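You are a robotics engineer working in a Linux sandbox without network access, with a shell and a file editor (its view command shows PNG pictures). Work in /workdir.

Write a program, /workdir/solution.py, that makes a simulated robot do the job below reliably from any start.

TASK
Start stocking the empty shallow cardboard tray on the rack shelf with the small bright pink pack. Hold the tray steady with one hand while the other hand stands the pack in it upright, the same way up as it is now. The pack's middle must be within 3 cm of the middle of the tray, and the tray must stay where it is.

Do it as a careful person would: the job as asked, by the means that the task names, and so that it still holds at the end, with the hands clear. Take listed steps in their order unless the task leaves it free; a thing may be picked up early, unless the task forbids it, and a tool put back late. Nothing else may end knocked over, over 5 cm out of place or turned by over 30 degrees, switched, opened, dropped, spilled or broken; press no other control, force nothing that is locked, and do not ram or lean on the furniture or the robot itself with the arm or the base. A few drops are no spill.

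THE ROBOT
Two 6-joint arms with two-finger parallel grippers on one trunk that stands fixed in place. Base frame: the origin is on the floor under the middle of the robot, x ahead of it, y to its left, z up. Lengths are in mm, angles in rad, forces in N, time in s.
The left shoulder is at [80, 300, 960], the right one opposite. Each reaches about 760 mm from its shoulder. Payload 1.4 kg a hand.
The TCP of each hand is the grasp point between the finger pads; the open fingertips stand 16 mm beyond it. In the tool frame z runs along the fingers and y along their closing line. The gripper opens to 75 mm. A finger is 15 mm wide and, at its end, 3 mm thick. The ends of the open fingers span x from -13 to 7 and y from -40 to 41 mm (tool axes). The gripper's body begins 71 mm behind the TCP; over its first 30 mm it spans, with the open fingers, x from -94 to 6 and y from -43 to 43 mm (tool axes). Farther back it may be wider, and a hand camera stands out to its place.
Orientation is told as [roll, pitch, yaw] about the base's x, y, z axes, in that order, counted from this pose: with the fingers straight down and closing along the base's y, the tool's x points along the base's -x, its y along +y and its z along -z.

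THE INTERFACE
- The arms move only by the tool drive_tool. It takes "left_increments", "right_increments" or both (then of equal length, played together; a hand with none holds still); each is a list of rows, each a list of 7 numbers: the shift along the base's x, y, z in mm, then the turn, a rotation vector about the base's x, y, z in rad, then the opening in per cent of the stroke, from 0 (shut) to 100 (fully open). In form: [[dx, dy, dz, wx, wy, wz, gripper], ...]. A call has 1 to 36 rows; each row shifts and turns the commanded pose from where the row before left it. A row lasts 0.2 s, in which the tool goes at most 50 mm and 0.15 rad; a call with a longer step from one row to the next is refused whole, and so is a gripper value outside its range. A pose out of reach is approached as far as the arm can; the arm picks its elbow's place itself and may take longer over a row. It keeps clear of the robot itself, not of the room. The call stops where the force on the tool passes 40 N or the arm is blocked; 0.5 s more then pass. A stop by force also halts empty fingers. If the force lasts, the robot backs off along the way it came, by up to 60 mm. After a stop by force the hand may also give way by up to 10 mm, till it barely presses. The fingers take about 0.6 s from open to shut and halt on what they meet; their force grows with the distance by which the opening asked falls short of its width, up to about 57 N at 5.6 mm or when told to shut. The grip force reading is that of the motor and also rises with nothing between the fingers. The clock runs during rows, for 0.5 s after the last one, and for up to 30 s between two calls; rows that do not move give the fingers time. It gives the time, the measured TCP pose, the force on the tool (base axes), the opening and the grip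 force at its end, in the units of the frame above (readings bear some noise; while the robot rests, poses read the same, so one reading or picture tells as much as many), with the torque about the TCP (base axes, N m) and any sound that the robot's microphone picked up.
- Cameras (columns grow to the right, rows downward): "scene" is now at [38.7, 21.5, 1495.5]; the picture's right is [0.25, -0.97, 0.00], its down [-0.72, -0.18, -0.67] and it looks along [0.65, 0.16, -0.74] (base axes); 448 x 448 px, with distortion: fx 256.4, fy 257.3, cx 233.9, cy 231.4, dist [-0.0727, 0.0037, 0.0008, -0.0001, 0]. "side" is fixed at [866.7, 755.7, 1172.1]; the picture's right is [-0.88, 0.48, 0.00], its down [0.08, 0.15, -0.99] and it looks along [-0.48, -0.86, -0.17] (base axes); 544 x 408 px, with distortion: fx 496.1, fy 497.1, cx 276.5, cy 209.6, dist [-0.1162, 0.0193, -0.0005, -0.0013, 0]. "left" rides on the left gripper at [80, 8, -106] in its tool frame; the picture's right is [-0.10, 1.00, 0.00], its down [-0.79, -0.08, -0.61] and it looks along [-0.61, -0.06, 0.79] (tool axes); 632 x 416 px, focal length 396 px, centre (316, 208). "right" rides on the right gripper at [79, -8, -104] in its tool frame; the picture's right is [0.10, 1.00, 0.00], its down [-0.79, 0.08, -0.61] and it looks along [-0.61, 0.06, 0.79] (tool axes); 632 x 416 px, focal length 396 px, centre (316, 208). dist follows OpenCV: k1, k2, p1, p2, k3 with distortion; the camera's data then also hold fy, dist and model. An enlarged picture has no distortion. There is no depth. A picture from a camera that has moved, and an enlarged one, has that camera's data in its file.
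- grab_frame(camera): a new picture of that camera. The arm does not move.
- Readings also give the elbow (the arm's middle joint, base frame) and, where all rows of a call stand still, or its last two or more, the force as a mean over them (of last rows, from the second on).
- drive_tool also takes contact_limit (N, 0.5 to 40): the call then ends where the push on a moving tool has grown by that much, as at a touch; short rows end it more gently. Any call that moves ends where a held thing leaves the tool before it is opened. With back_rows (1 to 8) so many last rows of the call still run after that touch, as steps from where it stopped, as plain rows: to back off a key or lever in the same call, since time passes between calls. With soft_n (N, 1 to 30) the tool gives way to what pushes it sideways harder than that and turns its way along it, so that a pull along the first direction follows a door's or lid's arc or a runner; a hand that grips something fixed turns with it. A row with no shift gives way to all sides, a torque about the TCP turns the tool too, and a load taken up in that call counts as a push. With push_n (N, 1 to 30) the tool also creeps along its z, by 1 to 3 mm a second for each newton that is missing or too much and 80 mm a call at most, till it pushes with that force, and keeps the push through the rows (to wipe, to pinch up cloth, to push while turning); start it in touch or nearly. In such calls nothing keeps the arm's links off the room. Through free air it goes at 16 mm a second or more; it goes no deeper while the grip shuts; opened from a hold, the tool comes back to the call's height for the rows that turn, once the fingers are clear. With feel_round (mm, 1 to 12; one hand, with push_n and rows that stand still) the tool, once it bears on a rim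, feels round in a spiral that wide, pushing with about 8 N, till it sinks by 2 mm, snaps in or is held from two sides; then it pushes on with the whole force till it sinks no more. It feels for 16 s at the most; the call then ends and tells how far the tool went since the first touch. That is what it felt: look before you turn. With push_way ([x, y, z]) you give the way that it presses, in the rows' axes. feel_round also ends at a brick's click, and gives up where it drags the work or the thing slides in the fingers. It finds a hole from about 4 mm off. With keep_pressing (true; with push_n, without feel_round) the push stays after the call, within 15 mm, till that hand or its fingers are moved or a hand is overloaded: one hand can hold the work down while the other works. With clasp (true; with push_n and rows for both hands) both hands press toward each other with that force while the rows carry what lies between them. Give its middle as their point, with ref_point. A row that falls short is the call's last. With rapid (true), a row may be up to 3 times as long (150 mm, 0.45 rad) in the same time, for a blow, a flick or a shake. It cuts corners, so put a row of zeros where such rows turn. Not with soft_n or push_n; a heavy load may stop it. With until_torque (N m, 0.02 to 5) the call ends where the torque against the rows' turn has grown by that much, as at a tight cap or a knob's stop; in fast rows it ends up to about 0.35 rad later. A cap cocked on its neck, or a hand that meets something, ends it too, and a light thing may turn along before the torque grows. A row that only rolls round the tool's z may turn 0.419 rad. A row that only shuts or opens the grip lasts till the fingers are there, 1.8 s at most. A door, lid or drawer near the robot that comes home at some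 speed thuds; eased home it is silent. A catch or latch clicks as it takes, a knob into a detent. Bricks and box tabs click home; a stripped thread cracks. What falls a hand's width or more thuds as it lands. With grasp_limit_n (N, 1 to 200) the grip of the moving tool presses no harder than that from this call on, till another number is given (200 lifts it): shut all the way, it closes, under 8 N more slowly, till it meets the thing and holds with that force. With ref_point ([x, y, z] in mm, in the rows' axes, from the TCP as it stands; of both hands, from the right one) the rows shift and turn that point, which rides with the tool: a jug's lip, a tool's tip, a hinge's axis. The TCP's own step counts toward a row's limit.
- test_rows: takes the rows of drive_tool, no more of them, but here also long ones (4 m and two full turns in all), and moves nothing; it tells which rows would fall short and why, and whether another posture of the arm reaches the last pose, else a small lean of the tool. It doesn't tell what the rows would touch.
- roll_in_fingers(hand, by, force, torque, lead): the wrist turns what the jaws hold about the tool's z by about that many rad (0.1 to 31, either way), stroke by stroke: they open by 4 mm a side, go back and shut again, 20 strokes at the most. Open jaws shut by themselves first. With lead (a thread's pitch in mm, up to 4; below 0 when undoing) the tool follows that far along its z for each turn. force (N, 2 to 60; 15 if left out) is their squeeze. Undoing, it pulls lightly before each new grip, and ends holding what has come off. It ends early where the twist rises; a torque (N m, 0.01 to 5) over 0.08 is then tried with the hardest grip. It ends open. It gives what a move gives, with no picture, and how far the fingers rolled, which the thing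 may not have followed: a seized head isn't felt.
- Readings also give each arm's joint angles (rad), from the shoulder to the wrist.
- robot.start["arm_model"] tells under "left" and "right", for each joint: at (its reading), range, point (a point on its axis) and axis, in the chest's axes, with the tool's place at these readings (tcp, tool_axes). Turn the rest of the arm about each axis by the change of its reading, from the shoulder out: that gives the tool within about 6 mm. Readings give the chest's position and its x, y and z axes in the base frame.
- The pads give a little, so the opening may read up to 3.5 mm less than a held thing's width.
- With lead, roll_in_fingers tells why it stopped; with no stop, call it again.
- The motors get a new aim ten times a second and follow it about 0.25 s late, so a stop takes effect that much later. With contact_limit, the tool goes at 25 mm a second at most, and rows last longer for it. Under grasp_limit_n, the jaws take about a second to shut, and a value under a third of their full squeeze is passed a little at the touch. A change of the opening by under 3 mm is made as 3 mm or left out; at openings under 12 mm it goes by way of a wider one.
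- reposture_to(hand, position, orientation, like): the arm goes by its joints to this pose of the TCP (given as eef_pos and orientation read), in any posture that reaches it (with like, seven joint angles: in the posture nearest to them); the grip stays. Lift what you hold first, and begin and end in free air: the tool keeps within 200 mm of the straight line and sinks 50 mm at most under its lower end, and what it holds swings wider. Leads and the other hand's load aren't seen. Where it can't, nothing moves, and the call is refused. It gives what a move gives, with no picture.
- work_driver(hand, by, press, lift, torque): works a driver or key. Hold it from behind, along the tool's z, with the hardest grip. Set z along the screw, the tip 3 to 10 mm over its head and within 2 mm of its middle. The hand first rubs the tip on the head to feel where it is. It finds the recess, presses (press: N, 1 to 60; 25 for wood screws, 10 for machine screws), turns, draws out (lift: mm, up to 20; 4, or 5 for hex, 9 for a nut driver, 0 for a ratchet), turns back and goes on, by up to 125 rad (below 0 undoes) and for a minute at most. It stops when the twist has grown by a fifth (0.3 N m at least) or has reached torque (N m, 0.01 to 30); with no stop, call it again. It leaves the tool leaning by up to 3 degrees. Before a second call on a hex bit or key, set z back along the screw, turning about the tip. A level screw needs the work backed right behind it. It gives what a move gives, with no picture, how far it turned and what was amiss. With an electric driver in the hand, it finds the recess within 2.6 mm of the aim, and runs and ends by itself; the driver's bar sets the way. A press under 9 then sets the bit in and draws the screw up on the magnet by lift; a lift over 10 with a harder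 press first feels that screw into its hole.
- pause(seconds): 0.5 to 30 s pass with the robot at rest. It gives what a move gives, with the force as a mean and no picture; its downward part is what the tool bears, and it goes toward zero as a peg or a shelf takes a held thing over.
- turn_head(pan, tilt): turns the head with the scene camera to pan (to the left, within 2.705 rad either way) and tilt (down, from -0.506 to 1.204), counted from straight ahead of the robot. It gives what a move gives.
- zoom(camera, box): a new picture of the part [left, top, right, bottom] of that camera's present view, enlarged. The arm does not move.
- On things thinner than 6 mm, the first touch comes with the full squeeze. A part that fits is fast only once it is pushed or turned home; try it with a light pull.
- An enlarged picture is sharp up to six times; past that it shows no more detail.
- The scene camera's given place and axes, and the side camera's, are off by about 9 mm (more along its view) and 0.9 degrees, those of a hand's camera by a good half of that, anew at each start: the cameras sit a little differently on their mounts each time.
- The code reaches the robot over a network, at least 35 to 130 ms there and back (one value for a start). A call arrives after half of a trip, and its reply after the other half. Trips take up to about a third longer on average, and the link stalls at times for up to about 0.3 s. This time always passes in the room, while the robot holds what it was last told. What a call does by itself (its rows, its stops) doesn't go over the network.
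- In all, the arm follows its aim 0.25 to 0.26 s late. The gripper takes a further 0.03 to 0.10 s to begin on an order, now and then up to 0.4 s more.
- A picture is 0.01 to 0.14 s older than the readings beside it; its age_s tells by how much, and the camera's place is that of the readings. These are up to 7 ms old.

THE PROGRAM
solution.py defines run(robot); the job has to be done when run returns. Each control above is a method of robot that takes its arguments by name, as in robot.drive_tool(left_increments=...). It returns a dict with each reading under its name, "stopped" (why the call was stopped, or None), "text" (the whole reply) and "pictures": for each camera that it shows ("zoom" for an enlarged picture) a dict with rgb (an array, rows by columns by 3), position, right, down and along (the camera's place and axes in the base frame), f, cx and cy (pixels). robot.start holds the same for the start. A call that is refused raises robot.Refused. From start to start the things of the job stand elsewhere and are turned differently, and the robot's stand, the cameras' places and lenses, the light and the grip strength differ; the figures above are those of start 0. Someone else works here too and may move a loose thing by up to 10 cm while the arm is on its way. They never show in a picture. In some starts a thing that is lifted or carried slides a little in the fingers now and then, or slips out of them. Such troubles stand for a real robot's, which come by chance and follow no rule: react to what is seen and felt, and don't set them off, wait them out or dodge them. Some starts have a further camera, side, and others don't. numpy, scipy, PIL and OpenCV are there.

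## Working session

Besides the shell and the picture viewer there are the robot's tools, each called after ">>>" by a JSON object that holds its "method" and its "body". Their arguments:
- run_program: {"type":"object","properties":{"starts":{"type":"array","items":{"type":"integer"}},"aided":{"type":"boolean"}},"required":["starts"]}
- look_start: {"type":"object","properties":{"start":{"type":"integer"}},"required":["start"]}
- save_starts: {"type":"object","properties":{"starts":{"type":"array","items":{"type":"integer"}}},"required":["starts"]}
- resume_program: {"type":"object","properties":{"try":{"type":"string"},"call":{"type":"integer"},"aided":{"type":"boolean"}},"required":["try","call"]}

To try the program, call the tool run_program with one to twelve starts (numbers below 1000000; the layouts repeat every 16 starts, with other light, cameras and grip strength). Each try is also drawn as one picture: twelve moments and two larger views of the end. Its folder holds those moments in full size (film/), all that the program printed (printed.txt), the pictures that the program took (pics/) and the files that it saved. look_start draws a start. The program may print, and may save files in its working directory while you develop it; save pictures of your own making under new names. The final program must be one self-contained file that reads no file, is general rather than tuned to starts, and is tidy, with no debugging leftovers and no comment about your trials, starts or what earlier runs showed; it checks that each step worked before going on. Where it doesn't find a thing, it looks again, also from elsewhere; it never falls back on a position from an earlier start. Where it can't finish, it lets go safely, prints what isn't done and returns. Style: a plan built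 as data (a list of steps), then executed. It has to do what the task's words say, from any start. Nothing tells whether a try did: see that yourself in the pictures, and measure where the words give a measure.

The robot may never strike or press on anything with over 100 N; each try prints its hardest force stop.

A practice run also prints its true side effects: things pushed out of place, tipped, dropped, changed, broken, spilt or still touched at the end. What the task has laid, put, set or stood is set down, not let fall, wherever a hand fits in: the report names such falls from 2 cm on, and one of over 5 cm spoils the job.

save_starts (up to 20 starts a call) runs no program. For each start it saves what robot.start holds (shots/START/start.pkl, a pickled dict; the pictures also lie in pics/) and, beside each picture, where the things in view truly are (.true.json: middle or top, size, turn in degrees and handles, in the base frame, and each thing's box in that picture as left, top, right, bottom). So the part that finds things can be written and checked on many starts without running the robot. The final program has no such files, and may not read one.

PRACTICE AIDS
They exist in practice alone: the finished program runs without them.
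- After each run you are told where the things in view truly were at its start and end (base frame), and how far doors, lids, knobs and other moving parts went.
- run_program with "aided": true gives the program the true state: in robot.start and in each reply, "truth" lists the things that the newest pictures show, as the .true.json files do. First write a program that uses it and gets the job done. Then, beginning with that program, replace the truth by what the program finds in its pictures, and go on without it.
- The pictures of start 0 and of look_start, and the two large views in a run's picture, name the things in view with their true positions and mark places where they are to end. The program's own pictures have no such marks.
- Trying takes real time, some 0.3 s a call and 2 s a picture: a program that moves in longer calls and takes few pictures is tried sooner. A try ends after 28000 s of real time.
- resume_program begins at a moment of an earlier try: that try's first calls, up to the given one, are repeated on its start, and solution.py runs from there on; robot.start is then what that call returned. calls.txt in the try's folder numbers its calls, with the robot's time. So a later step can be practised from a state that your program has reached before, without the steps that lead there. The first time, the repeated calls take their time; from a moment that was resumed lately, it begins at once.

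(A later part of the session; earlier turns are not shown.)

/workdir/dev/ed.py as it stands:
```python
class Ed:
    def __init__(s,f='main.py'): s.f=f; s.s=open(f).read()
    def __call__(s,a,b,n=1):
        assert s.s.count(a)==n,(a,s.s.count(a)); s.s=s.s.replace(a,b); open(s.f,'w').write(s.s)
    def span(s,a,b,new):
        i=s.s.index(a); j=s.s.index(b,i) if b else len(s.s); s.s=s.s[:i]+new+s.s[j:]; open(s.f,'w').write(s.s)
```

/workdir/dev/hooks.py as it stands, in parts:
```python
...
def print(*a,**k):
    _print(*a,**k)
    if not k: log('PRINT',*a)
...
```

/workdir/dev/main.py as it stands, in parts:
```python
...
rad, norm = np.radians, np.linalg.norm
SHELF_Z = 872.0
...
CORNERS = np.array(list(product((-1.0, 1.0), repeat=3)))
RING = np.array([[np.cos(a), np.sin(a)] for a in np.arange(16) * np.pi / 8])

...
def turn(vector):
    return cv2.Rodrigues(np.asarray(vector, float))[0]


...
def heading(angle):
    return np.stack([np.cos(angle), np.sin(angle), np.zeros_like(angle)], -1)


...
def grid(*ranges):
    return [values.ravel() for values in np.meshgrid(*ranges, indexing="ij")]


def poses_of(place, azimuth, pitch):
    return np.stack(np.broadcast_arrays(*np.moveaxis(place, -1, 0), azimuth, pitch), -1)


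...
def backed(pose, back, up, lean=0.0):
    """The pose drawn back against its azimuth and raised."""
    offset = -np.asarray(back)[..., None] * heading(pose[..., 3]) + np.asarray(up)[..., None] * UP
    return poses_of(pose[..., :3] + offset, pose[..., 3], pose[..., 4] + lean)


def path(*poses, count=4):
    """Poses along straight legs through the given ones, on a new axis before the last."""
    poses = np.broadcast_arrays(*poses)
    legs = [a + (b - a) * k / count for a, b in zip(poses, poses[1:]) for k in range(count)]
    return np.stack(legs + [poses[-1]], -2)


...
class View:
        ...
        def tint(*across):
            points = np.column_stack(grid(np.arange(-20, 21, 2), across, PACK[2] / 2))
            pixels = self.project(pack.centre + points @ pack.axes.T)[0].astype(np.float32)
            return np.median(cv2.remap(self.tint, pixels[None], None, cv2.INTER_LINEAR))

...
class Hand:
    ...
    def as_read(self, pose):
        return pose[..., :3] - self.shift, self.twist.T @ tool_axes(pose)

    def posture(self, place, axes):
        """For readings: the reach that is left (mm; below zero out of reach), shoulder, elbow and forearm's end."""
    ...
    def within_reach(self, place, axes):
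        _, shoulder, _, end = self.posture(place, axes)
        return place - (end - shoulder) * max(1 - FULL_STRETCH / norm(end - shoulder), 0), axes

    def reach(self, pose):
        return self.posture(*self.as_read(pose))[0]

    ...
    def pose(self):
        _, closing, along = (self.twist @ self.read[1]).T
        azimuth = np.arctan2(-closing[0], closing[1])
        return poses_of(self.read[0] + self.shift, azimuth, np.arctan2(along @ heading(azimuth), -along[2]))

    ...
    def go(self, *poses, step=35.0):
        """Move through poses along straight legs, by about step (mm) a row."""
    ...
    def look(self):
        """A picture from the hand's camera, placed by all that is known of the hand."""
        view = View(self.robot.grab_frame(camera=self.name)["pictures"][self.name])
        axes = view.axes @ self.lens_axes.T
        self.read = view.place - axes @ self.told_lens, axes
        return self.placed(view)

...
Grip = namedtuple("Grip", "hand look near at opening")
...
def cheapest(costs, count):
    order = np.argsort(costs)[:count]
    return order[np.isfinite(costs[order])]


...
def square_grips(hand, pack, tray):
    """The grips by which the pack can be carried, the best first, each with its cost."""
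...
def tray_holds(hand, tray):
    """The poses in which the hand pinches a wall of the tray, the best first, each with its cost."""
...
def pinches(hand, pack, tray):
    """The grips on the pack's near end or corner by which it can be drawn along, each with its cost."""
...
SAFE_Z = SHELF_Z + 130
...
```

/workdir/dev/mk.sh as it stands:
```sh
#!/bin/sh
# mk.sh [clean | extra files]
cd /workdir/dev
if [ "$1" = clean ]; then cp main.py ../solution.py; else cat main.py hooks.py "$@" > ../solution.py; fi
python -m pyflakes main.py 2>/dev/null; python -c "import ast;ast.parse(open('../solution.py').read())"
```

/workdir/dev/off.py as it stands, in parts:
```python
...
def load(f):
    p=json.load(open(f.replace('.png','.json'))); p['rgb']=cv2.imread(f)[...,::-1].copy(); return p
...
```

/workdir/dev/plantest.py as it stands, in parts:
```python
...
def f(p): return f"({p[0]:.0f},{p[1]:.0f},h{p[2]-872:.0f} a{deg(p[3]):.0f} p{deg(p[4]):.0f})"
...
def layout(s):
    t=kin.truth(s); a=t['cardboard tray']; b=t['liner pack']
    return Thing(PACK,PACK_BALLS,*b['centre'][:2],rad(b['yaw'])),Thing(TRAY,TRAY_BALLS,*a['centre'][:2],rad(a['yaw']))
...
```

>>> {"method": "run_program", "body": {"starts": [240,211,219,47,333,414], "aided": true}}

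```text
start 240: the program ran to its end; ended at 92 s after 65 calls; force stops 0; side effects: none; picture: runs/030_start240/film.png
truly, at the start (base frame, mm): cardboard tray middle [536.0, 116.0, 887.0], turned -18.0 degrees; liner pack middle [715.0, -93.0, 902.0], turned 1.0 degrees; delivery tray top [536.0, 116.0, 876.0], turned -18.0 degrees; black flask flip lid middle [494.0, -404.0, 532.0], turned to 0.5 degrees (shut 0.0, open 125.0); black flask lock ring middle [463.0, -379.0, 511.0], turned to 0.0 degrees (shut 0.0, open 120.0); black flask button middle [464.0, -380.0, 504.0], slid to -0.0 (shut 0.0, open 3.0); black flask head middle [493.0, -403.0, 504.0], turned -128.0 degrees
truly, at the end (base frame, mm): cardboard tray middle [535.0, 117.0, 887.0], turned -19.0 degrees; liner pack middle [553.0, 111.0, 907.0]; delivery tray top [535.0, 117.0, 876.0], turned -19.0 degrees
truly, parts that move: black flask flip lid turns from 0 (shut) to 125 (open) degrees: 0.5 at the start, 0.5 to 0.5 on the way, 0.5 at the end; black flask lock ring turns from 0 (shut) to 120 (open) degrees: 0 at the start, 0 to 0 on the way, 0 at the end; black flask button slides from 0 (shut) to 3 (open) mm: -0 at the start, -0 to -0 on the way, -0 at the end
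Trouble in carrying the pack: the pack has slipped out of the fingers.
Done: the pack stands upright in the middle of the tray.

start 211: the program ran to its end; ended at 160 s after 107 calls; force stops 0; side effects: none; picture: runs/030_start211/film.png
truly, at the start (base frame, mm): cardboard tray middle [443.0, 13.0, 887.0], turned 73.0 degrees; liner pack middle [630.0, -51.0, 902.0], turned 144.0 degrees; delivery tray top [443.0, 13.0, 876.0], turned 73.0 degrees; black flask flip lid middle [444.0, -404.0, 532.0], turned to 0.5 degrees (shut 0.0, open 125.0); black flask lock ring middle [413.0, -379.0, 511.0], turned to 0.0 degrees (shut 0.0, open 120.0); black flask button middle [414.0, -380.0, 504.0], slid to -0.0 (shut 0.0, open 3.0); black flask head middle [443.0, -403.0, 504.0], turned -128.0 degrees; green flask flip lid middle [442.0, -508.0, 527.0], turned to 0.6 degrees (shut 0.0, open 125.0); green flask lock ring middle [412.0, -491.0, 507.0], turned to 0.0 degrees (shut 0.0, open 120.0); green flask button middle [413.0, -491.0, 500.0], slid to -0.0 (shut 0.0, open 3.0)
truly, at the end (base frame, mm): cardboard tray middle [441.0, 13.0, 887.0], turned 74.0 degrees; liner pack middle [438.0, 12.0, 907.0]; delivery tray top [441.0, 13.0, 876.0], turned 74.0 degrees
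truly, parts that move: black flask flip lid turns from 0 (shut) to 125 (open) degrees: 0.5 at the start, 0.5 to 0.5 on the way, 0.5 at the end; black flask lock ring turns from 0 (shut) to 120 (open) degrees: 0 at the start, 0 to 0 on the way, 0 at the end; black flask button slides from 0 (shut) to 3 (open) mm: -0 at the start, -0 to -0 on the way, -0 at the end; green flask flip lid turns from 0 (shut) to 125 (open) degrees: 0.6 at the start, 0.6 to 0.6 on the way, 0.6 at the end; green flask lock ring turns from 0 (shut) to 120 (open) degrees: 0 at the start, 0 to 0 on the way, 0 at the end; green flask button slides from 0 (shut) to 3 (open) mm: -0 at the start, -0 to -0 on the way, -0 at the end; soap pump slides from 0 (shut) to 13 (open) mm: -0 at the start, -0 to -0 on the way, -0 at the end
Done: the pack stands upright in the middle of the tray.

start 219: the program ran to its end; ended at 183 s after 123 calls; force stops 0; side effects: none; picture: runs/030_start219/film.png
truly, at the start (base frame, mm): cardboard tray middle [530.0, 66.0, 887.0], turned -6.0 degrees; liner pack middle [489.0, -144.0, 902.0], turned 123.0 degrees; delivery tray top [530.0, 66.0, 876.0], turned -6.0 degrees; black flask flip lid middle [444.0, -404.0, 532.0], turned to 0.5 degrees (shut 0.0, open 125.0); black flask lock ring middle [413.0, -379.0, 511.0], turned to 0.0 degrees (shut 0.0, open 120.0); black flask button middle [414.0, -380.0, 504.0], slid to -0.0 (shut 0.0, open 3.0); black flask head middle [443.0, -403.0, 504.0], turned -128.0 degrees; green flask flip lid middle [442.0, -508.0, 527.0], turned to 0.6 degrees (shut 0.0, open 125.0); green flask lock ring middle [412.0, -491.0, 507.0], turned to 0.0 degrees (shut 0.0, open 120.0); green flask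 button middle [413.0, -491.0, 500.0], slid to -0.0 (shut 0.0, open 3.0)
truly, at the end (base frame, mm): cardboard tray middle [536.0, 74.0, 887.0], turned -7.0 degrees; liner pack middle [539.0, 75.0, 907.0]; delivery tray top [536.0, 74.0, 876.0], turned -7.0 degrees
truly, parts that move: black flask flip lid turns from 0 (shut) to 125 (open) degrees: 0.5 at the start, 0.5 to 0.5 on the way, 0.5 at the end; black flask lock ring turns from 0 (shut) to 120 (open) degrees: 0 at the start, 0 to 0 on the way, 0 at the end; black flask button slides from 0 (shut) to 3 (open) mm: -0 at the start, -0 to -0 on the way, -0 at the end; green flask flip lid turns from 0 (shut) to 125 (open) degrees: 0.6 at the start, 0.6 to 0.6 on the way, 0.6 at the end; green flask lock ring turns from 0 (shut) to 120 (open) degrees: 0 at the start, 0 to 0 on the way, 0 at the end; green flask button slides from 0 (shut) to 3 (open) mm: -0 at the start, -0 to -0 on the way, -0 at the end
Trouble in standing the pack in the tray: the right hand does not get to its place.
Done: the pack stands upright in the middle of the tray.

start 47: the program ran to its end; ended at 144 s after 86 calls; force stops 0; side effects: none; picture: runs/030_start47/film.png
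truly, at the start (base frame, mm): cardboard tray middle [450.0, -3.0, 887.0], turned 95.0 degrees; liner pack middle [623.0, 0.0, 902.0], turned -22.0 degrees; delivery tray top [450.0, -3.0, 876.0], turned 95.0 degrees; black flask flip lid middle [444.0, -404.0, 532.0], turned to 0.5 degrees (shut 0.0, open 125.0); black flask lock ring middle [413.0, -379.0, 511.0], turned to 0.0 degrees (shut 0.0, open 120.0); black flask button middle [414.0, -380.0, 504.0], slid to -0.0 (shut 0.0, open 3.0); black flask head middle [443.0, -403.0, 504.0], turned -128.0 degrees; green flask flip lid middle [442.0, -508.0, 527.0], turned to 0.6 degrees (shut 0.0, open 125.0); green flask lock ring middle [412.0, -491.0, 507.0], turned to 0.0 degrees (shut 0.0, open 120.0); green flask button middle [413.0, -491.0, 500.0], slid to -0.0 (shut 0.0, open 3.0)
truly, at the end (base frame, mm): cardboard tray middle [449.0, -3.0, 887.0], turned 94.0 degrees; liner pack middle [482.0, -35.0, 913.0]; delivery tray top [449.0, -3.0, 876.0], turned 94.0 degrees; long pad pack middle [809.0, 120.0, 913.0], turned -92.0 degrees; day pad pack middle [810.0, -23.0, 914.0], turned -87.0 degrees; night pad pack middle [825.0, 314.0, 912.0], turned -87.0 degrees; long pad pack middle [864.0, 119.0, 913.0], turned -93.0 degrees; day pad pack middle [881.0, -29.0, 913.0], turned -88.0 degrees; long pad pack middle [919.0, 124.0, 913.0], turned -93.0 degrees; night pad pack middle [891.0, 307.0, 912.0], turned -89.0 degrees
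truly, parts that move: black flask flip lid turns from 0 (shut) to 125 (open) degrees: 0.5 at the start, 0.5 to 0.5 on the way, 0.5 at the end; black flask lock ring turns from 0 (shut) to 120 (open) degrees: 0 at the start, 0 to 0 on the way, 0 at the end; black flask button slides from 0 (shut) to 3 (open) mm: -0 at the start, -0 to -0 on the way, -0 at the end; green flask flip lid turns from 0 (shut) to 125 (open) degrees: 0.6 at the start, 0.6 to 0.6 on the way, 0.6 at the end; green flask lock ring turns from 0 (shut) to 120 (open) degrees: 0 at the start, 0 to 0 on the way, 0 at the end; green flask button slides from 0 (shut) to 3 (open) mm: -0 at the start, -0 to -0 on the way, -0 at the end; soap pump slides from 0 (shut) to 13 (open) mm: -0 at the start, -0 to -0 on the way, -0 at the end
Trouble in carrying the pack: the pack has slipped out of the fingers.
Trouble in taking the pack: the pack is not where it was.
Trouble in clearing the left hand: the left hand did not get through: out of reach.
Trouble in clearing the left hand: the left hand did not get through: out of reach.
Trouble in clearing the left hand: the left hand did not get through: out of reach.
Trouble in clearing the left hand: the left hand did not get through: out of reach.
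Trouble in clearing the left hand: the left hand did not get through: out of reach.
Not done: the pack does not stand in the middle of the tray.

start 333: the program ran to its end; ended at 163 s after 111 calls; force stops 0; side effects: none; picture: runs/030_start333/film.png
truly, at the start (base frame, mm): cardboard tray middle [525.0, 88.0, 887.0], turned 89.0 degrees; liner pack middle [664.0, -133.0, 902.0], turned -179.0 degrees; delivery tray top [525.0, 88.0, 876.0], turned 89.0 degrees; black flask flip lid middle [444.0, -404.0, 532.0], turned to 0.5 degrees (shut 0.0, open 125.0); black flask lock ring middle [413.0, -379.0, 511.0], turned to 0.0 degrees (shut 0.0, open 120.0); black flask button middle [414.0, -380.0, 504.0], slid to -0.0 (shut 0.0, open 3.0); black flask head middle [443.0, -403.0, 504.0], turned -128.0 degrees; green flask flip lid middle [442.0, -508.0, 527.0], turned to 0.6 degrees (shut 0.0, open 125.0); green flask lock ring middle [412.0, -491.0, 507.0], turned to 0.0 degrees (shut 0.0, open 120.0); green flask button middle [413.0, -491.0, 500.0], slid to -0.0 (shut 0.0, open 3.0)
truly, at the end (base frame, mm): cardboard tray middle [525.0, 89.0, 887.0], turned 89.0 degrees; liner pack middle [527.0, 84.0, 907.0]; delivery tray top [525.0, 89.0, 876.0], turned 89.0 degrees
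truly, parts that move: black flask flip lid turns from 0 (shut) to 125 (open) degrees: 0.5 at the start, 0.5 to 0.5 on the way, 0.5 at the end; black flask lock ring turns from 0 (shut) to 120 (open) degrees: 0 at the start, 0 to 0 on the way, 0 at the end; black flask button slides from 0 (shut) to 3 (open) mm: -0 at the start, -0 to -0 on the way, -0 at the end; green flask flip lid turns from 0 (shut) to 125 (open) degrees: 0.6 at the start, 0.6 to 0.6 on the way, 0.6 at the end; green flask lock ring turns from 0 (shut) to 120 (open) degrees: 0 at the start, 0 to 0 on the way, 0 at the end; green flask button slides from 0 (shut) to 3 (open) mm: -0 at the start, -0 to -0 on the way, -0 at the end; bench scale tare button slides from 0 (shut) to 2 (open) mm: -0 at the start, -0 to -0 on the way, -0 at the end
Trouble in carrying the pack: the pack has slipped out of the fingers.
Done: the pack stands upright in the middle of the tray.

start 414: the program ran to its end; ended at 192 s after 118 calls; force stops 0; side effects: none; picture: runs/030_start414/film.png
truly, at the start (base frame, mm): cardboard tray middle [425.0, -175.0, 887.0], turned 92.0 degrees; liner pack middle [595.0, -125.0, 902.0], turned -29.0 degrees; delivery tray top [425.0, -175.0, 876.0], turned 92.0 degrees; black flask flip lid middle [394.0, -404.0, 532.0], turned to 0.5 degrees (shut 0.0, open 125.0); black flask lock ring middle [363.0, -379.0, 511.0], turned to 0.0 degrees (shut 0.0, open 120.0); black flask button middle [364.0, -380.0, 504.0], slid to -0.0 (shut 0.0, open 3.0); green flask flip lid middle [392.0, -508.0, 527.0], turned to 0.6 degrees (shut 0.0, open 125.0); black flask head middle [393.0, -403.0, 504.0], turned -128.0 degrees; green flask lock ring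 middle [362.0, -491.0, 507.0], turned to 0.0 degrees (shut 0.0, open 120.0); green flask button middle [363.0, -491.0, 500.0], slid to -0.0 (shut 0.0, open 3.0); green flask head middle [392.0, -508.0, 500.0], turned -120.0 degrees
truly, at the end (base frame, mm): cardboard tray middle [422.0, -174.0, 887.0], turned 94.0 degrees; liner pack middle [417.0, -175.0, 907.0]; delivery tray top [422.0, -174.0, 876.0], turned 94.0 degrees
truly, parts that move: black flask flip lid turns from 0 (shut) to 125 (open) degrees: 0.5 at the start, 0.5 to 0.5 on the way, 0.5 at the end; black flask lock ring turns from 0 (shut) to 120 (open) degrees: 0 at the start, 0 to 0 on the way, 0 at the end; black flask button slides from 0 (shut) to 3 (open) mm: -0 at the start, -0 to -0 on the way, -0 at the end; green flask flip lid turns from 0 (shut) to 125 (open) degrees: 0.6 at the start, 0.6 to 0.6 on the way, 0.6 at the end; green flask lock ring turns from 0 (shut) to 120 (open) degrees: 0 at the start, 0 to 0 on the way, 0 at the end; green flask button slides from 0 (shut) to 3 (open) mm: -0 at the start, -0 to -0 on the way, -0 at the end; bench scale tare button slides from 0 (shut) to 2 (open) mm: -0 at the start, -0 to -0 on the way, -0 at the end
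Trouble in taking the pack: the pack is not where it was.
Done: the pack stands upright in the middle of the tray.
```

```bash
cd /workdir; sed -n '/FAULT dropped/,$p' runs/030_start47/log.txt | grep -v -e '^         c' -e 'lens' -e ' ->' | sed -e 's/  */ /g' | cut -c1-230 | head -50
```

```text
FAULT dropped C[450, -4, 887]94.0 L[560, -7, 918]
 #46 grip left (42.0,) 40.5 F 1.5 (548,-1,h83 az-29 p50) C[450, -4, 887]94.0 L[560, -7, 918]
 #47 settle err [ 0. -1.2 1.8] [ 0.3 -0.3]
 #48 match pack met0.96 shift[-39.1 21.7 16.7] twist[0. 0. 0.] y-20 C[450, -4, 887]94.0 L[490, -20, 930]
PRINT Trouble in carrying the pack: the pack has slipped out of the fingers.
#48 clearing the left hand: left
 #49 grip left (62.0,) 62.4 F 0.1 (461,-2,h87 az-37 p50) C[450, -4, 887]94.0 L[483, -35, 913]
 #51 grip left (75.0,) 75.0 F 0.0 (243,451,h146 az39 p18) C[450, -4, 887]94.0 L[483, -35, 913]
#51 clearing the right hand: right
 #52 grip right (21.5,) 21.6 F 0.0 (441,-154,h27 az4 p23) C[450, -4, 887]94.0 L[483, -35, 913]
 #54 grip right (75.0,) 74.7 F 0.0 (246,-448,h136 az-39 p18) C[450, -4, 887]94.0 L[483, -35, 913]
#54 finding the tray and the pack:
 survey tray [464,-4,887 y-86] pack [502,-35,906 y-37] C[450, -4, 887]94.0 L[483, -35, 913]
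#57 lining up the left hand: left
 #59 match tray met0.99 shift[0.3 4.3 6.8] twist[ 0.2 0.1 -0.1] y-86 C[450, -4, 887]94.0 L[483, -35, 913]
#59 lining up the left hand: left
#60 lining up the right hand: right
 #62 match tray met0.99 shift[-0.9 -1.8 -0.6] twist[ 0.1 -0.9 -0.3] y-86 C[450, -4, 887]94.0 L[483, -35, 913]
#62 lining up the right hand: right
#63 holding the tray: left at(505,148,h29 az4 p8) o2
 #64 grip left (44.0,) 45.0 F 0.0 (246,449,h141 az38 p18) C[450, -4, 887]94.0 L[483, -35, 913]
 #66 match tray met0.99 shift[ 0.1 -2.5 -0.1] twist[-1.9 -0. 0.2] y-86 C[450, -4, 887]94.0 L[483, -35, 913]
 #68 settle err [-0.1 1.3 -0.6] [ 0.1 -0.1]
 #69 match tray met1.00 shift[ 0.4 -1.7 0.2] twist[-0.1 -0.1 -0.3] y-86 C[450, -4, 887]94.0 L[483, -35, 913]
 #69 settle err [ 0.4 -1.3 0.2] [-0.2 -0.1]
 #71 settle err [ 0.1 0. -1.7] [-0.3 -0. ]
 #72 match tray met0.99 shift[ 0.6 -0.1 0.4] twist[ 0.1 -0.2 0.2] y-86 C[450, -4, 887]94.0 L[483, -35, 913]
 #72 settle err [ 1.3 0.4 -0.9] [-0. 0.2]
 #73 grip left (1.5,) 2.7 F 13.2 (505,149,h26 az4 p8) C[450, -3, 887]94.0 L[482, -35, 913]
 #74 match tray met1.00 shift[ 0.1 -0.2 0.1] twist[-0.2 -0.1 0.1] y-86 C[450, -3, 887]94.0 L[482, -35, 913]
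#74 taking the pack: right at(500,-33,h44 az-23 p38) o42
 #76 match pack met0.56 shift[ 6.7 2.5 -15.1] twist[0. 0. 0.] y-37 C[449, -3, 887]94.0 L[482, -35, 913]
PRINT Trouble in taking the pack: the pack is not where it was.
#76 clearing the left hand: left
 #77 grip left (21.5,) 21.6 F 0.0 (505,149,h26 az4 p8) C[449, -3, 887]94.0 L[482, -35, 913]
 !! 78 ['left hand out of reach, approached as far as the arm can: row 3 (row 3: joint 4 at its end (1 is at the shoulder); short by 18.0 mm and 0.0 rad)']
PRINT Trouble in clearing the left hand: the left hand did not get through: out of reach.
#78 clearing the right hand: right
#79 clearing the left hand: left
 #80 grip left (41.5,) 41.7 F 0.0 (500,149,h98 az4 p9) C[449, -3, 887]94.0 L[482, -35, 913]
 !! 81 ['left hand out of reach, approached as far as the arm can: row 1 (row 1: joint 4 at its end (1 is at the shoulder); short by 24.0 mm and 0.0 rad)']
PRINT Trouble in clearing the left hand: the left hand did not get through: out of reach.
#81 clearing the right hand: right
#81 clearing the left hand: left
 #82 grip left (61.5,) 61.8 F 0.1 (499,149,h100 az4 p9) C[449, -3, 887]94.0 L[482, -35, 913]
 !! 83 ['left hand out of reach, approached as far as the arm can: row 1 (row 1: joint 4 at its end (1 is at the shoulder); short by 24.0 mm and 0.0 rad)']
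PRINT Trouble in clearing the left hand: the left hand did not get through: out of reach.
#83 clearing the right hand: right
#83 clearing the left hand: left
 #84 grip left (75.0,) 74.7 F 0.0 (495,150,h104 az4 p9) C[449, -3, 887]94.0 L[482, -35, 913]
```

View /workdir/runs/030_start47/film.png

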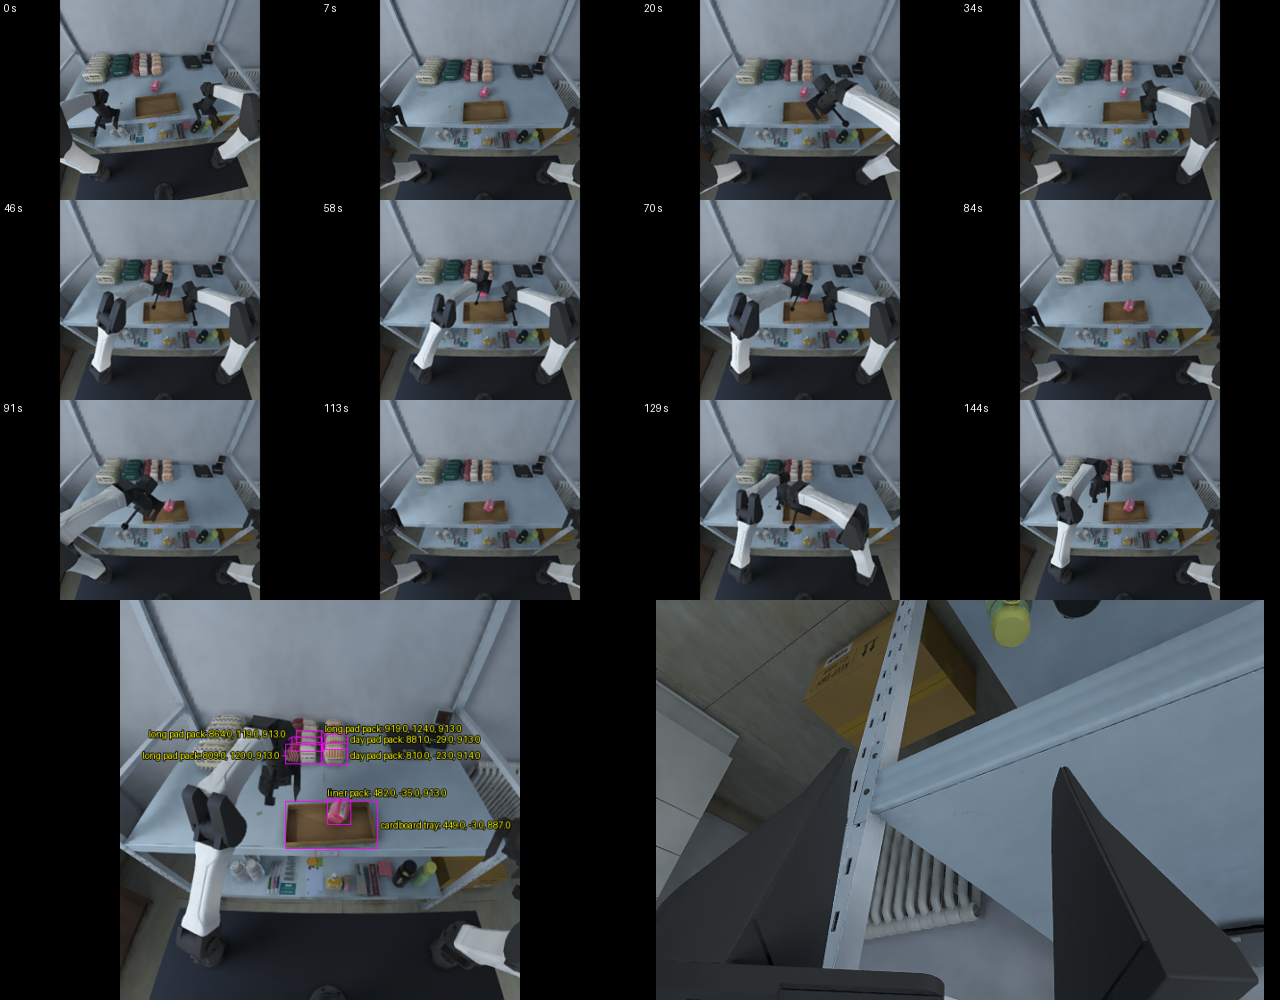

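```bash
cd /workdir/dev; python - <<'E'
from ed import Ed
e=Ed()
e('''        pose, legs = hand.pose, []
        if pose[2] < SAFE_Z:
            rise = SAFE_Z - pose[2]
            legs = [backed(pose, 0.6 * rise * np.sin(pose[4]), rise)]
        if legs or norm(pose[:3] - hand.parked[:3]) > 40:
            hand.go(*legs, hand.parked, step=45.0)
''','''        pose = hand.pose
        if norm(pose[:3] - hand.parked[:3]) > 40:
            hand.go(*way_up(pose), hand.parked, step=45.0)
''')
e('''def put_poses(''','''def way_up(pose):
    """The way to a safe height. The wrist cannot point straight down up there, so it leans on the upper half."""
    rise = max(SAFE_Z - pose[2], 0.0)
    back = 0.6 * rise * np.sin(pose[4])
    return backed(pose, back / 2, rise / 2), backed(pose, back, rise, max(rad(22) - pose[4], 0.0))


def put_poses(''')
e('''SAFE_Z = SHELF_Z + 130
''','')
e('''CARRY_HEIGHT = 44.0
''','''SAFE_Z = SHELF_Z + 130
CARRY_HEIGHT = 44.0
''')
E
cat > t20.py <<'E'
from plantest import *
rng=np.random.default_rng(0); W={}
def note(k,r,p): W.setdefault(k,[]).append((r,f(p)))
for s in range(48):
    pack,tray=layout(s%16)
    for h in hands:
        h.shift=rng.normal(0,[9,10,5]); h.twist=turn(rng.normal(0,rad(2.3),3))
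        G=[('hold',c,g) for c,g in tray_holds(h,tray)]+[('grip',c,g) for c,g in square_grips(h,pack,tray)[::8]]+[('pinch',c,g) for c,g in pinches(h,pack,tray)]
        for k,c,g in G:
            if c>8: continue
            for p in (g.at,g.near,g.look):
                w=path(p,*way_up(p),h.parked,count=8)[1:]
                a=[h.posture(*h.within_reach(*h.as_read(q)))[0] for q in w[::2]]
                note(k+' out',min(a),p)
            note(k+' in',h.reach(path(h.parked,g.look,count=10)).min(),g.look)
for k,v in W.items():
    v.sort(); r=np.array([a for a,_ in v]); print(k,len(v),(r<-0.1).sum(),(r<-8).sum(),[(round(float(a)),b) for a,b in v[:3]])
E
python t20.py; python - <<'E'
import pickle,numpy as np
S=pickle.load(open('/workdir/shots/0/start.pkl','rb'))
print([(np.round(j['range'],2).tolist()) for j in (S['arm_model']['left']['joints'] if 'joints' in S['arm_model']['left'] else [])])
E
```

```text
hold out 20634 429 172 [(-29, '(445,17,h65 a-91 p23)'), (-28, '(515,205,h65 a-18 p8)'), (-27, '(372,75,h65 a93 p23)')]
hold in 6878 0 0 [(0, '(377,-28,h114 a2 p18)'), (0, '(373,-11,h114 a84 p8)'), (0, '(437,-122,h113 a102 p28)')]
grip out 3285 94 53 [(-27, '(491,-52,h105 a-36 p40)'), (-26, '(491,-52,h110 a-36 p40)'), (-24, '(409,-46,h105 a-50 p36)')]
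grip in 1095 0 0 [(0, '(509,31,h105 a-15 p44)'), (0, '(624,157,h105 a-68 p44)'), (1, '(509,31,h105 a-15 p44)')]
pinch out 5466 21 7 [(-24, '(487,-59,h105 a-32 p40)'), (-24, '(487,-59,h105 a-32 p40)'), (-20, '(492,-49,h105 a-37 p40)')]
pinch in 1822 0 0 [(0, '(489,-47,h105 a22 p48)'), (0, '(489,-47,h105 a22 p48)'), (0, '(537,-56,h105 a-35 p40)')]
[]
```

```bash
cd /workdir/dev; python - <<'E'
from ed import Ed
e=Ed()
e('''        pose = hand.pose
        if norm(pose[:3] - hand.parked[:3]) > 40:
            hand.go(*way_up(pose), hand.parked, step=45.0)
''','''        if norm(hand.pose[:3] - hand.parked[:3]) > 40:
            hand.go(*way_home(hand, hand.pose), step=45.0)
''')
e.span('def way_up(pose):','def put_poses(','''def way_home(hand, pose):
    """The way up to a safe height and on to the parking place, leaning or turning as the arm's reach demands."""
    rise = max(SAFE_Z - pose[2], 0.0)
    back = 0.6 * rise * np.sin(pose[4])
    half, top = backed(pose, back / 2, rise / 2), backed(pose, back, rise)
    pitch, inward, share = grid(rad([0, 22, 30, 38]), [0.0, 25.0, 50.0], [0.0, 0.25, 0.5])
    pitch, bearing = np.maximum(pitch, pose[4]), hand.bearing(top)
    tops = poses_of(top[:3] - inward[:, None] * heading(bearing), top[3] + share * (bearing - top[3]), pitch)
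    reach = hand.reach(path(half, tops, hand.parked, count=10)[:, 5:]).min(-1)
    effort = 5 * (pitch - pose[4]) + inward / 25 + 6 * share
    return half, tops[np.argmax(np.minimum(reach, 10) - effort)], hand.parked


''')
t=Ed('t20.py')
t("w=path(p,*way_up(p),h.parked,count=8)[1:]","w=path(p,*way_home(h,p),count=8)[1:]")
t("range(48)","range(16)")
E
python t20.py
```

```text
hold out 6936 52 17 [(-23, '(515,205,h65 a-18 p8)'), (-23, '(520,237,h65 a-1 p8)'), (-22, '(489,323,h65 a7 p8)')]
hold in 2312 0 0 [(0, '(437,-122,h113 a102 p28)'), (0, '(412,-5,h114 a102 p23)'), (1, '(437,-122,h113 a102 p28)')]
grip out 1083 9 0 [(-7, '(398,-56,h105 a-43 p14)'), (-6, '(403,-63,h105 a-43 p14)'), (-6, '(403,-63,h105 a-43 p14)')]
grip in 361 0 0 [(1, '(509,31,h105 a-15 p44)'), (4, '(398,-56,h105 a-43 p14)'), (5, '(403,-63,h105 a-43 p14)')]
pinch out 1803 3 0 [(-6, '(487,-59,h105 a-32 p40)'), (-6, '(487,-59,h105 a-32 p40)'), (0, '(484,84,h105 a42 p38)')]
pinch in 601 0 0 [(0, '(489,-47,h105 a22 p48)'), (0, '(489,-47,h105 a22 p48)'), (1, '(624,159,h110 a-68 p52)')]
```

```bash
cd /workdir/dev; python - <<'E'
from ed import Ed
e=Ed()
e.span('def way_home(hand, pose):','def put_poses(','''def way_home(hand, pose):
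    """The way up to a safe height and on to the parking place, leaning or turning as the arm's reach demands."""
    rise = max(SAFE_Z - pose[2], 0.0)
    top = backed(pose, 0.6 * rise * np.sin(pose[4]), rise, max(rad(24) - pose[4], 0.0))
    half, bearing = (pose + top) / 2, hand.bearing(top)
    pitch, inward, share = grid(np.maximum(rad([24, 32, 40]), top[4]), [0.0, 25.0, 50.0], [0.0, 0.25, 0.5])
    tops = poses_of(top[:3] - inward[:, None] * heading(bearing), top[3] + share * (bearing - top[3]), pitch)
    reach = hand.reach(path(half, tops, hand.parked, count=10)[:, 5:]).min(-1)
    effort = 5 * pitch + inward / 25 + 6 * share
    return half, tops[np.argmax(np.minimum(reach, 10) - effort)], hand.parked


''')
E
python t20.py
```

```text
hold out 6936 7 0 [(-7, '(437,-122,h113 a102 p28)'), (-7, '(437,-122,h113 a102 p28)'), (-7, '(412,-5,h114 a102 p23)')]
hold in 2312 0 0 [(0, '(437,-122,h113 a102 p28)'), (0, '(412,-5,h114 a102 p23)'), (1, '(437,-122,h113 a102 p28)')]
grip out 1083 4 0 [(-2, '(398,-56,h105 a-43 p14)'), (-1, '(398,-56,h105 a-43 p16)'), (0, '(403,-63,h105 a-43 p14)')]
grip in 361 0 0 [(1, '(509,31,h105 a-15 p44)'), (4, '(398,-56,h105 a-43 p14)'), (5, '(403,-63,h105 a-43 p14)')]
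pinch out 1803 3 0 [(-6, '(487,-59,h105 a-32 p40)'), (-6, '(487,-59,h105 a-32 p40)'), (0, '(484,84,h105 a42 p38)')]
pinch in 601 0 0 [(0, '(489,-47,h105 a22 p48)'), (0, '(489,-47,h105 a22 p48)'), (1, '(624,159,h110 a-68 p52)')]
```

```bash
cd /workdir/dev; awk 'length>120{print FILENAME":"FNR": "length": "$0}' main.py; python -m pyflakes main.py; python - <<'E'
import re
s=open('main.py').read()
names=set(re.findall(r'^\s*def (\w+)',s,re.M))|set(re.findall(r'^([A-Z_]{2,})\b',s,re.M))|set(re.findall(r'self\.(\w+)',s))
print([n for n in names if len(re.findall(r'\b'+n+r'\b',s))<2])
E
grep -n '#' main.py
```

```text
main.py:249: 123:         mask = region & (self.red > 0.18 * np.median(self.red[seed])) & (self.purple > np.median(self.purple[seed]) - 0.12)
main.py:622: 123:     offset = np.stack(np.broadcast_arrays(x * np.cos(spin) - y * np.sin(spin), x * np.sin(spin) + y * np.cos(spin), z), -1)
main.py:746: 123:         found += [(costs[k], Grip(hand, look[k], near[k], at[k], 0.72 * width - 0.8 * shy[k])) for k in cheapest(costs, 2)]
['run']
43:# ------------------------------------------------------------------ geometry
129:# ------------------------------------------------------------------ pictures
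381:# ------------------------------------------------------------------ the arms
412:    # what the arm can do
463:    # moving
520:    # seeing
559:# ------------------------------------------------------------------ choosing poses
674:    theirs = np.concatenate([theirs, theirs + other.shift - hand.shift])  # as they are, and as the robot reads them
793:# ------------------------------------------------------------------ the steps
931:# ------------------------------------------------------------------ the plans
python3.13: No module named pyflakes
```

```bash
cd /workdir/dev; python - <<'E'
from ed import Ed
e=Ed()
e('''        mask = region & (self.red > 0.18 * np.median(self.red[seed])) & (self.purple > np.median(self.purple[seed]) - 0.12)
        mask &= self.tint > 0.2 * np.median(self.tint[seed])
''','''        red, tint, purple = (np.median(colour[seed]) for colour in (self.red, self.tint, self.purple))
        mask = region & (self.red > 0.18 * red) & (self.tint > 0.2 * tint) & (self.purple > purple - 0.12)
''')
e('''    offset = np.stack(np.broadcast_arrays(x * np.cos(spin) - y * np.sin(spin), x * np.sin(spin) + y * np.cos(spin), z), -1)
''','''    cos, sin = np.cos(spin), np.sin(spin)
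    offset = np.stack(np.broadcast_arrays(x * cos - y * sin, x * sin + y * cos, z), -1)
''')
e('''        found += [(costs[k], Grip(hand, look[k], near[k], at[k], 0.72 * width - 0.8 * shy[k])) for k in cheapest(costs, 2)]
''','''        opening = 0.72 * width - 0.8 * shy
        found += [(costs[k], Grip(hand, look[k], near[k], at[k], opening[k])) for k in cheapest(costs, 2)]
''')
E
./mk.sh clean; cmp main.py ../solution.py && echo same; sed -n '/^# -* the steps/,$p' main.py | sed -n '1,35p;118,240p'
```

```text
same
# ------------------------------------------------------------------ the steps
GAZES = [(0.0, 0.9), (0.3, 0.85), (-0.3, 0.85), (0.0, 0.7)]
Load = namedtuple("Load", "hand pose pack offset")


def spread(shift, twist):
    return np.repeat([shift, rad(twist)], 3)


class Job:
    """What is known of the scene, and the steps that the plans are made of."""

    def __init__(self, robot):
        self.head = Head(robot)
        self.hands = [Hand(robot, name) for name in SIDES]
        self.tray = self.pack = self.load = None
        self.upright = False

    def park(self, hand):
        """Open the hand, raise it off the shelf and take it out of the way."""
        if self.load and self.load.hand is hand:
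            self.load = None
        if hand.grip < STROKE:
            hand.set_grip(min(hand.grip + 20, STROKE))
        if norm(hand.pose[:3] - hand.parked[:3]) > 40:
            hand.go(*way_home(hand, hand.pose), step=45.0)
        if hand.grip < STROKE:
            hand.set_grip(STROKE)

    def survey(self):
        """Find the tray and the pack with the head camera."""
        for gaze in GAZES:
            wide = self.head.wide(gaze)
            tray = self.head.find_tray(wide, level=self.tray is None)
            self.tray = tray or self.tray
    def lift(self, pose):
        """Carry upward, and rather not correct downward: after that the soft joints would sag on the level."""
        self.carry(pose, within=7.5)

    def set_down(self, pose):
        hand, pose = self.load.hand, backed(pose + self.load.offset, 0.0, -1.0)
        hand.go(pose, step=10.0)
        hand.settle(pose, within=3.0, tries=2)
        hand.set_grip(STROKE)
        self.load = None
        hand.go(*way_out(pose), step=20.0)

    def note_mishap(self):
        """Later plans rather keep away from where the hands are now."""
        for hand in self.hands:
            hand.mishaps.append(hand.pose)

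    def pack_is_in_the_middle(self):
        return norm((self.pack.centre - self.tray.centre)[:2]) < MIDDLE_TOLERANCE


# ------------------------------------------------------------------ the plans
Step = namedtuple("Step", "name action arguments")


def clearing_plan(job):
    return [Step(f"clearing the {hand.name} hand", job.park, [hand]) for hand in job.hands]


def looking_plan(job):
    return [Step("finding the tray and the pack", job.survey, [])]


def lining_up_plan(job):
    return [Step(f"lining up the {hand.name} hand", action, [hand])
            for hand in job.hands for action in (job.line_up, job.park)]


def stocking_plan(job, stocking):
    _, grip, put, hold, pack_first = stocking
    holding = [Step("holding the tray", job.hold_tray, [hold])]
    fetching = [Step("taking the pack", job.take_pack, [grip]),
                Step("lifting the pack", job.lift, [lifted(grip.hand, grip.at, job.pack.foot)]),
                Step("carrying the pack", job.carry, [over_tray(put)])]
    checking = [Step("checking the pack", job.check_load, [])]
    return [*(fetching + holding + checking if pack_first else holding + fetching),
            Step("standing the pack in the tray", job.set_down, [put]),
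            Step("clearing the hand", job.park, [grip.hand]),
            Step("letting go of the tray", job.park, [hold.hand])]


def drawing_plan(job, drawing):
    return [Step("pinching the pack", job.take_pack, [drawing.grip]),
            Step("easing the pack off the shelf", job.carry, [drawing.begin]),
            Step("drawing the pack nearer", job.carry, [backed(drawing.end, 0.0, DRAW_HEIGHT)]),
            Step("setting the pack down", job.set_down, [drawing.end])]


def working_plan(job):
    """Stock the tray at once where that is easy, or no harder than with drawing the pack nearer first."""
    stocking = choose_stocking(job.hands, job.pack, job.tray)
    cost = stocking.cost if stocking else np.inf
    drawing = choose_drawing(job.hands, job.pack, job.tray, cost - 2) if cost > 7 else None
    if drawing:
        return drawing_plan(job, drawing)
    if stocking:
        return stocking_plan(job, stocking)
    return [Step("choosing a grip", require, [False, "no hand can get at the pack"])]


def putting_back_plan(job):
    hand, gripped, pack, _ = job.load
    above = lifted(hand, gripped, pack.foot)
    return [*(Step("making way", job.park, [other]) for other in job.hands if other is not hand),
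            Step("lifting the pack", job.lift, [backed(hand.pose, 0.0, above[2] - hand.pose[2])]),
            Step("carrying the pack back", job.carry, [above]),
            Step("putting the pack back", job.set_down, [gripped])]


def execute(robot, plan):
    """Do the steps in their order. The first that fails is reported and ends the plan."""
    for step in plan:
        try:
            step.action(*step.arguments)
        except (Trouble, robot.Refused) as trouble:
            print(f"Trouble in {step.name}: {trouble}.")
            return False
    return True


def run(robot):
    job = Job(robot)
    for rounds_left in reversed(range(ROUNDS + 1)):
        cleared = [execute(robot, [step]) for step in clearing_plan(job)]
        if not (all(cleared) and execute(robot, looking_plan(job))):
            continue
        if job.pack_is_in_the_middle():
            print("Done: the pack stands upright in the middle of the tray." if job.upright else
                  "Not done: the pack is in the middle of the tray, but not upright.")
            return
        if rounds_left and execute(robot, lining_up_plan(job)) and not execute(robot, working_plan(job)):
            job.note_mishap()
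        if job.load:
            execute(robot, putting_back_plan(job))
    print("Not done: the pack does not stand in the middle of the tray.")
```

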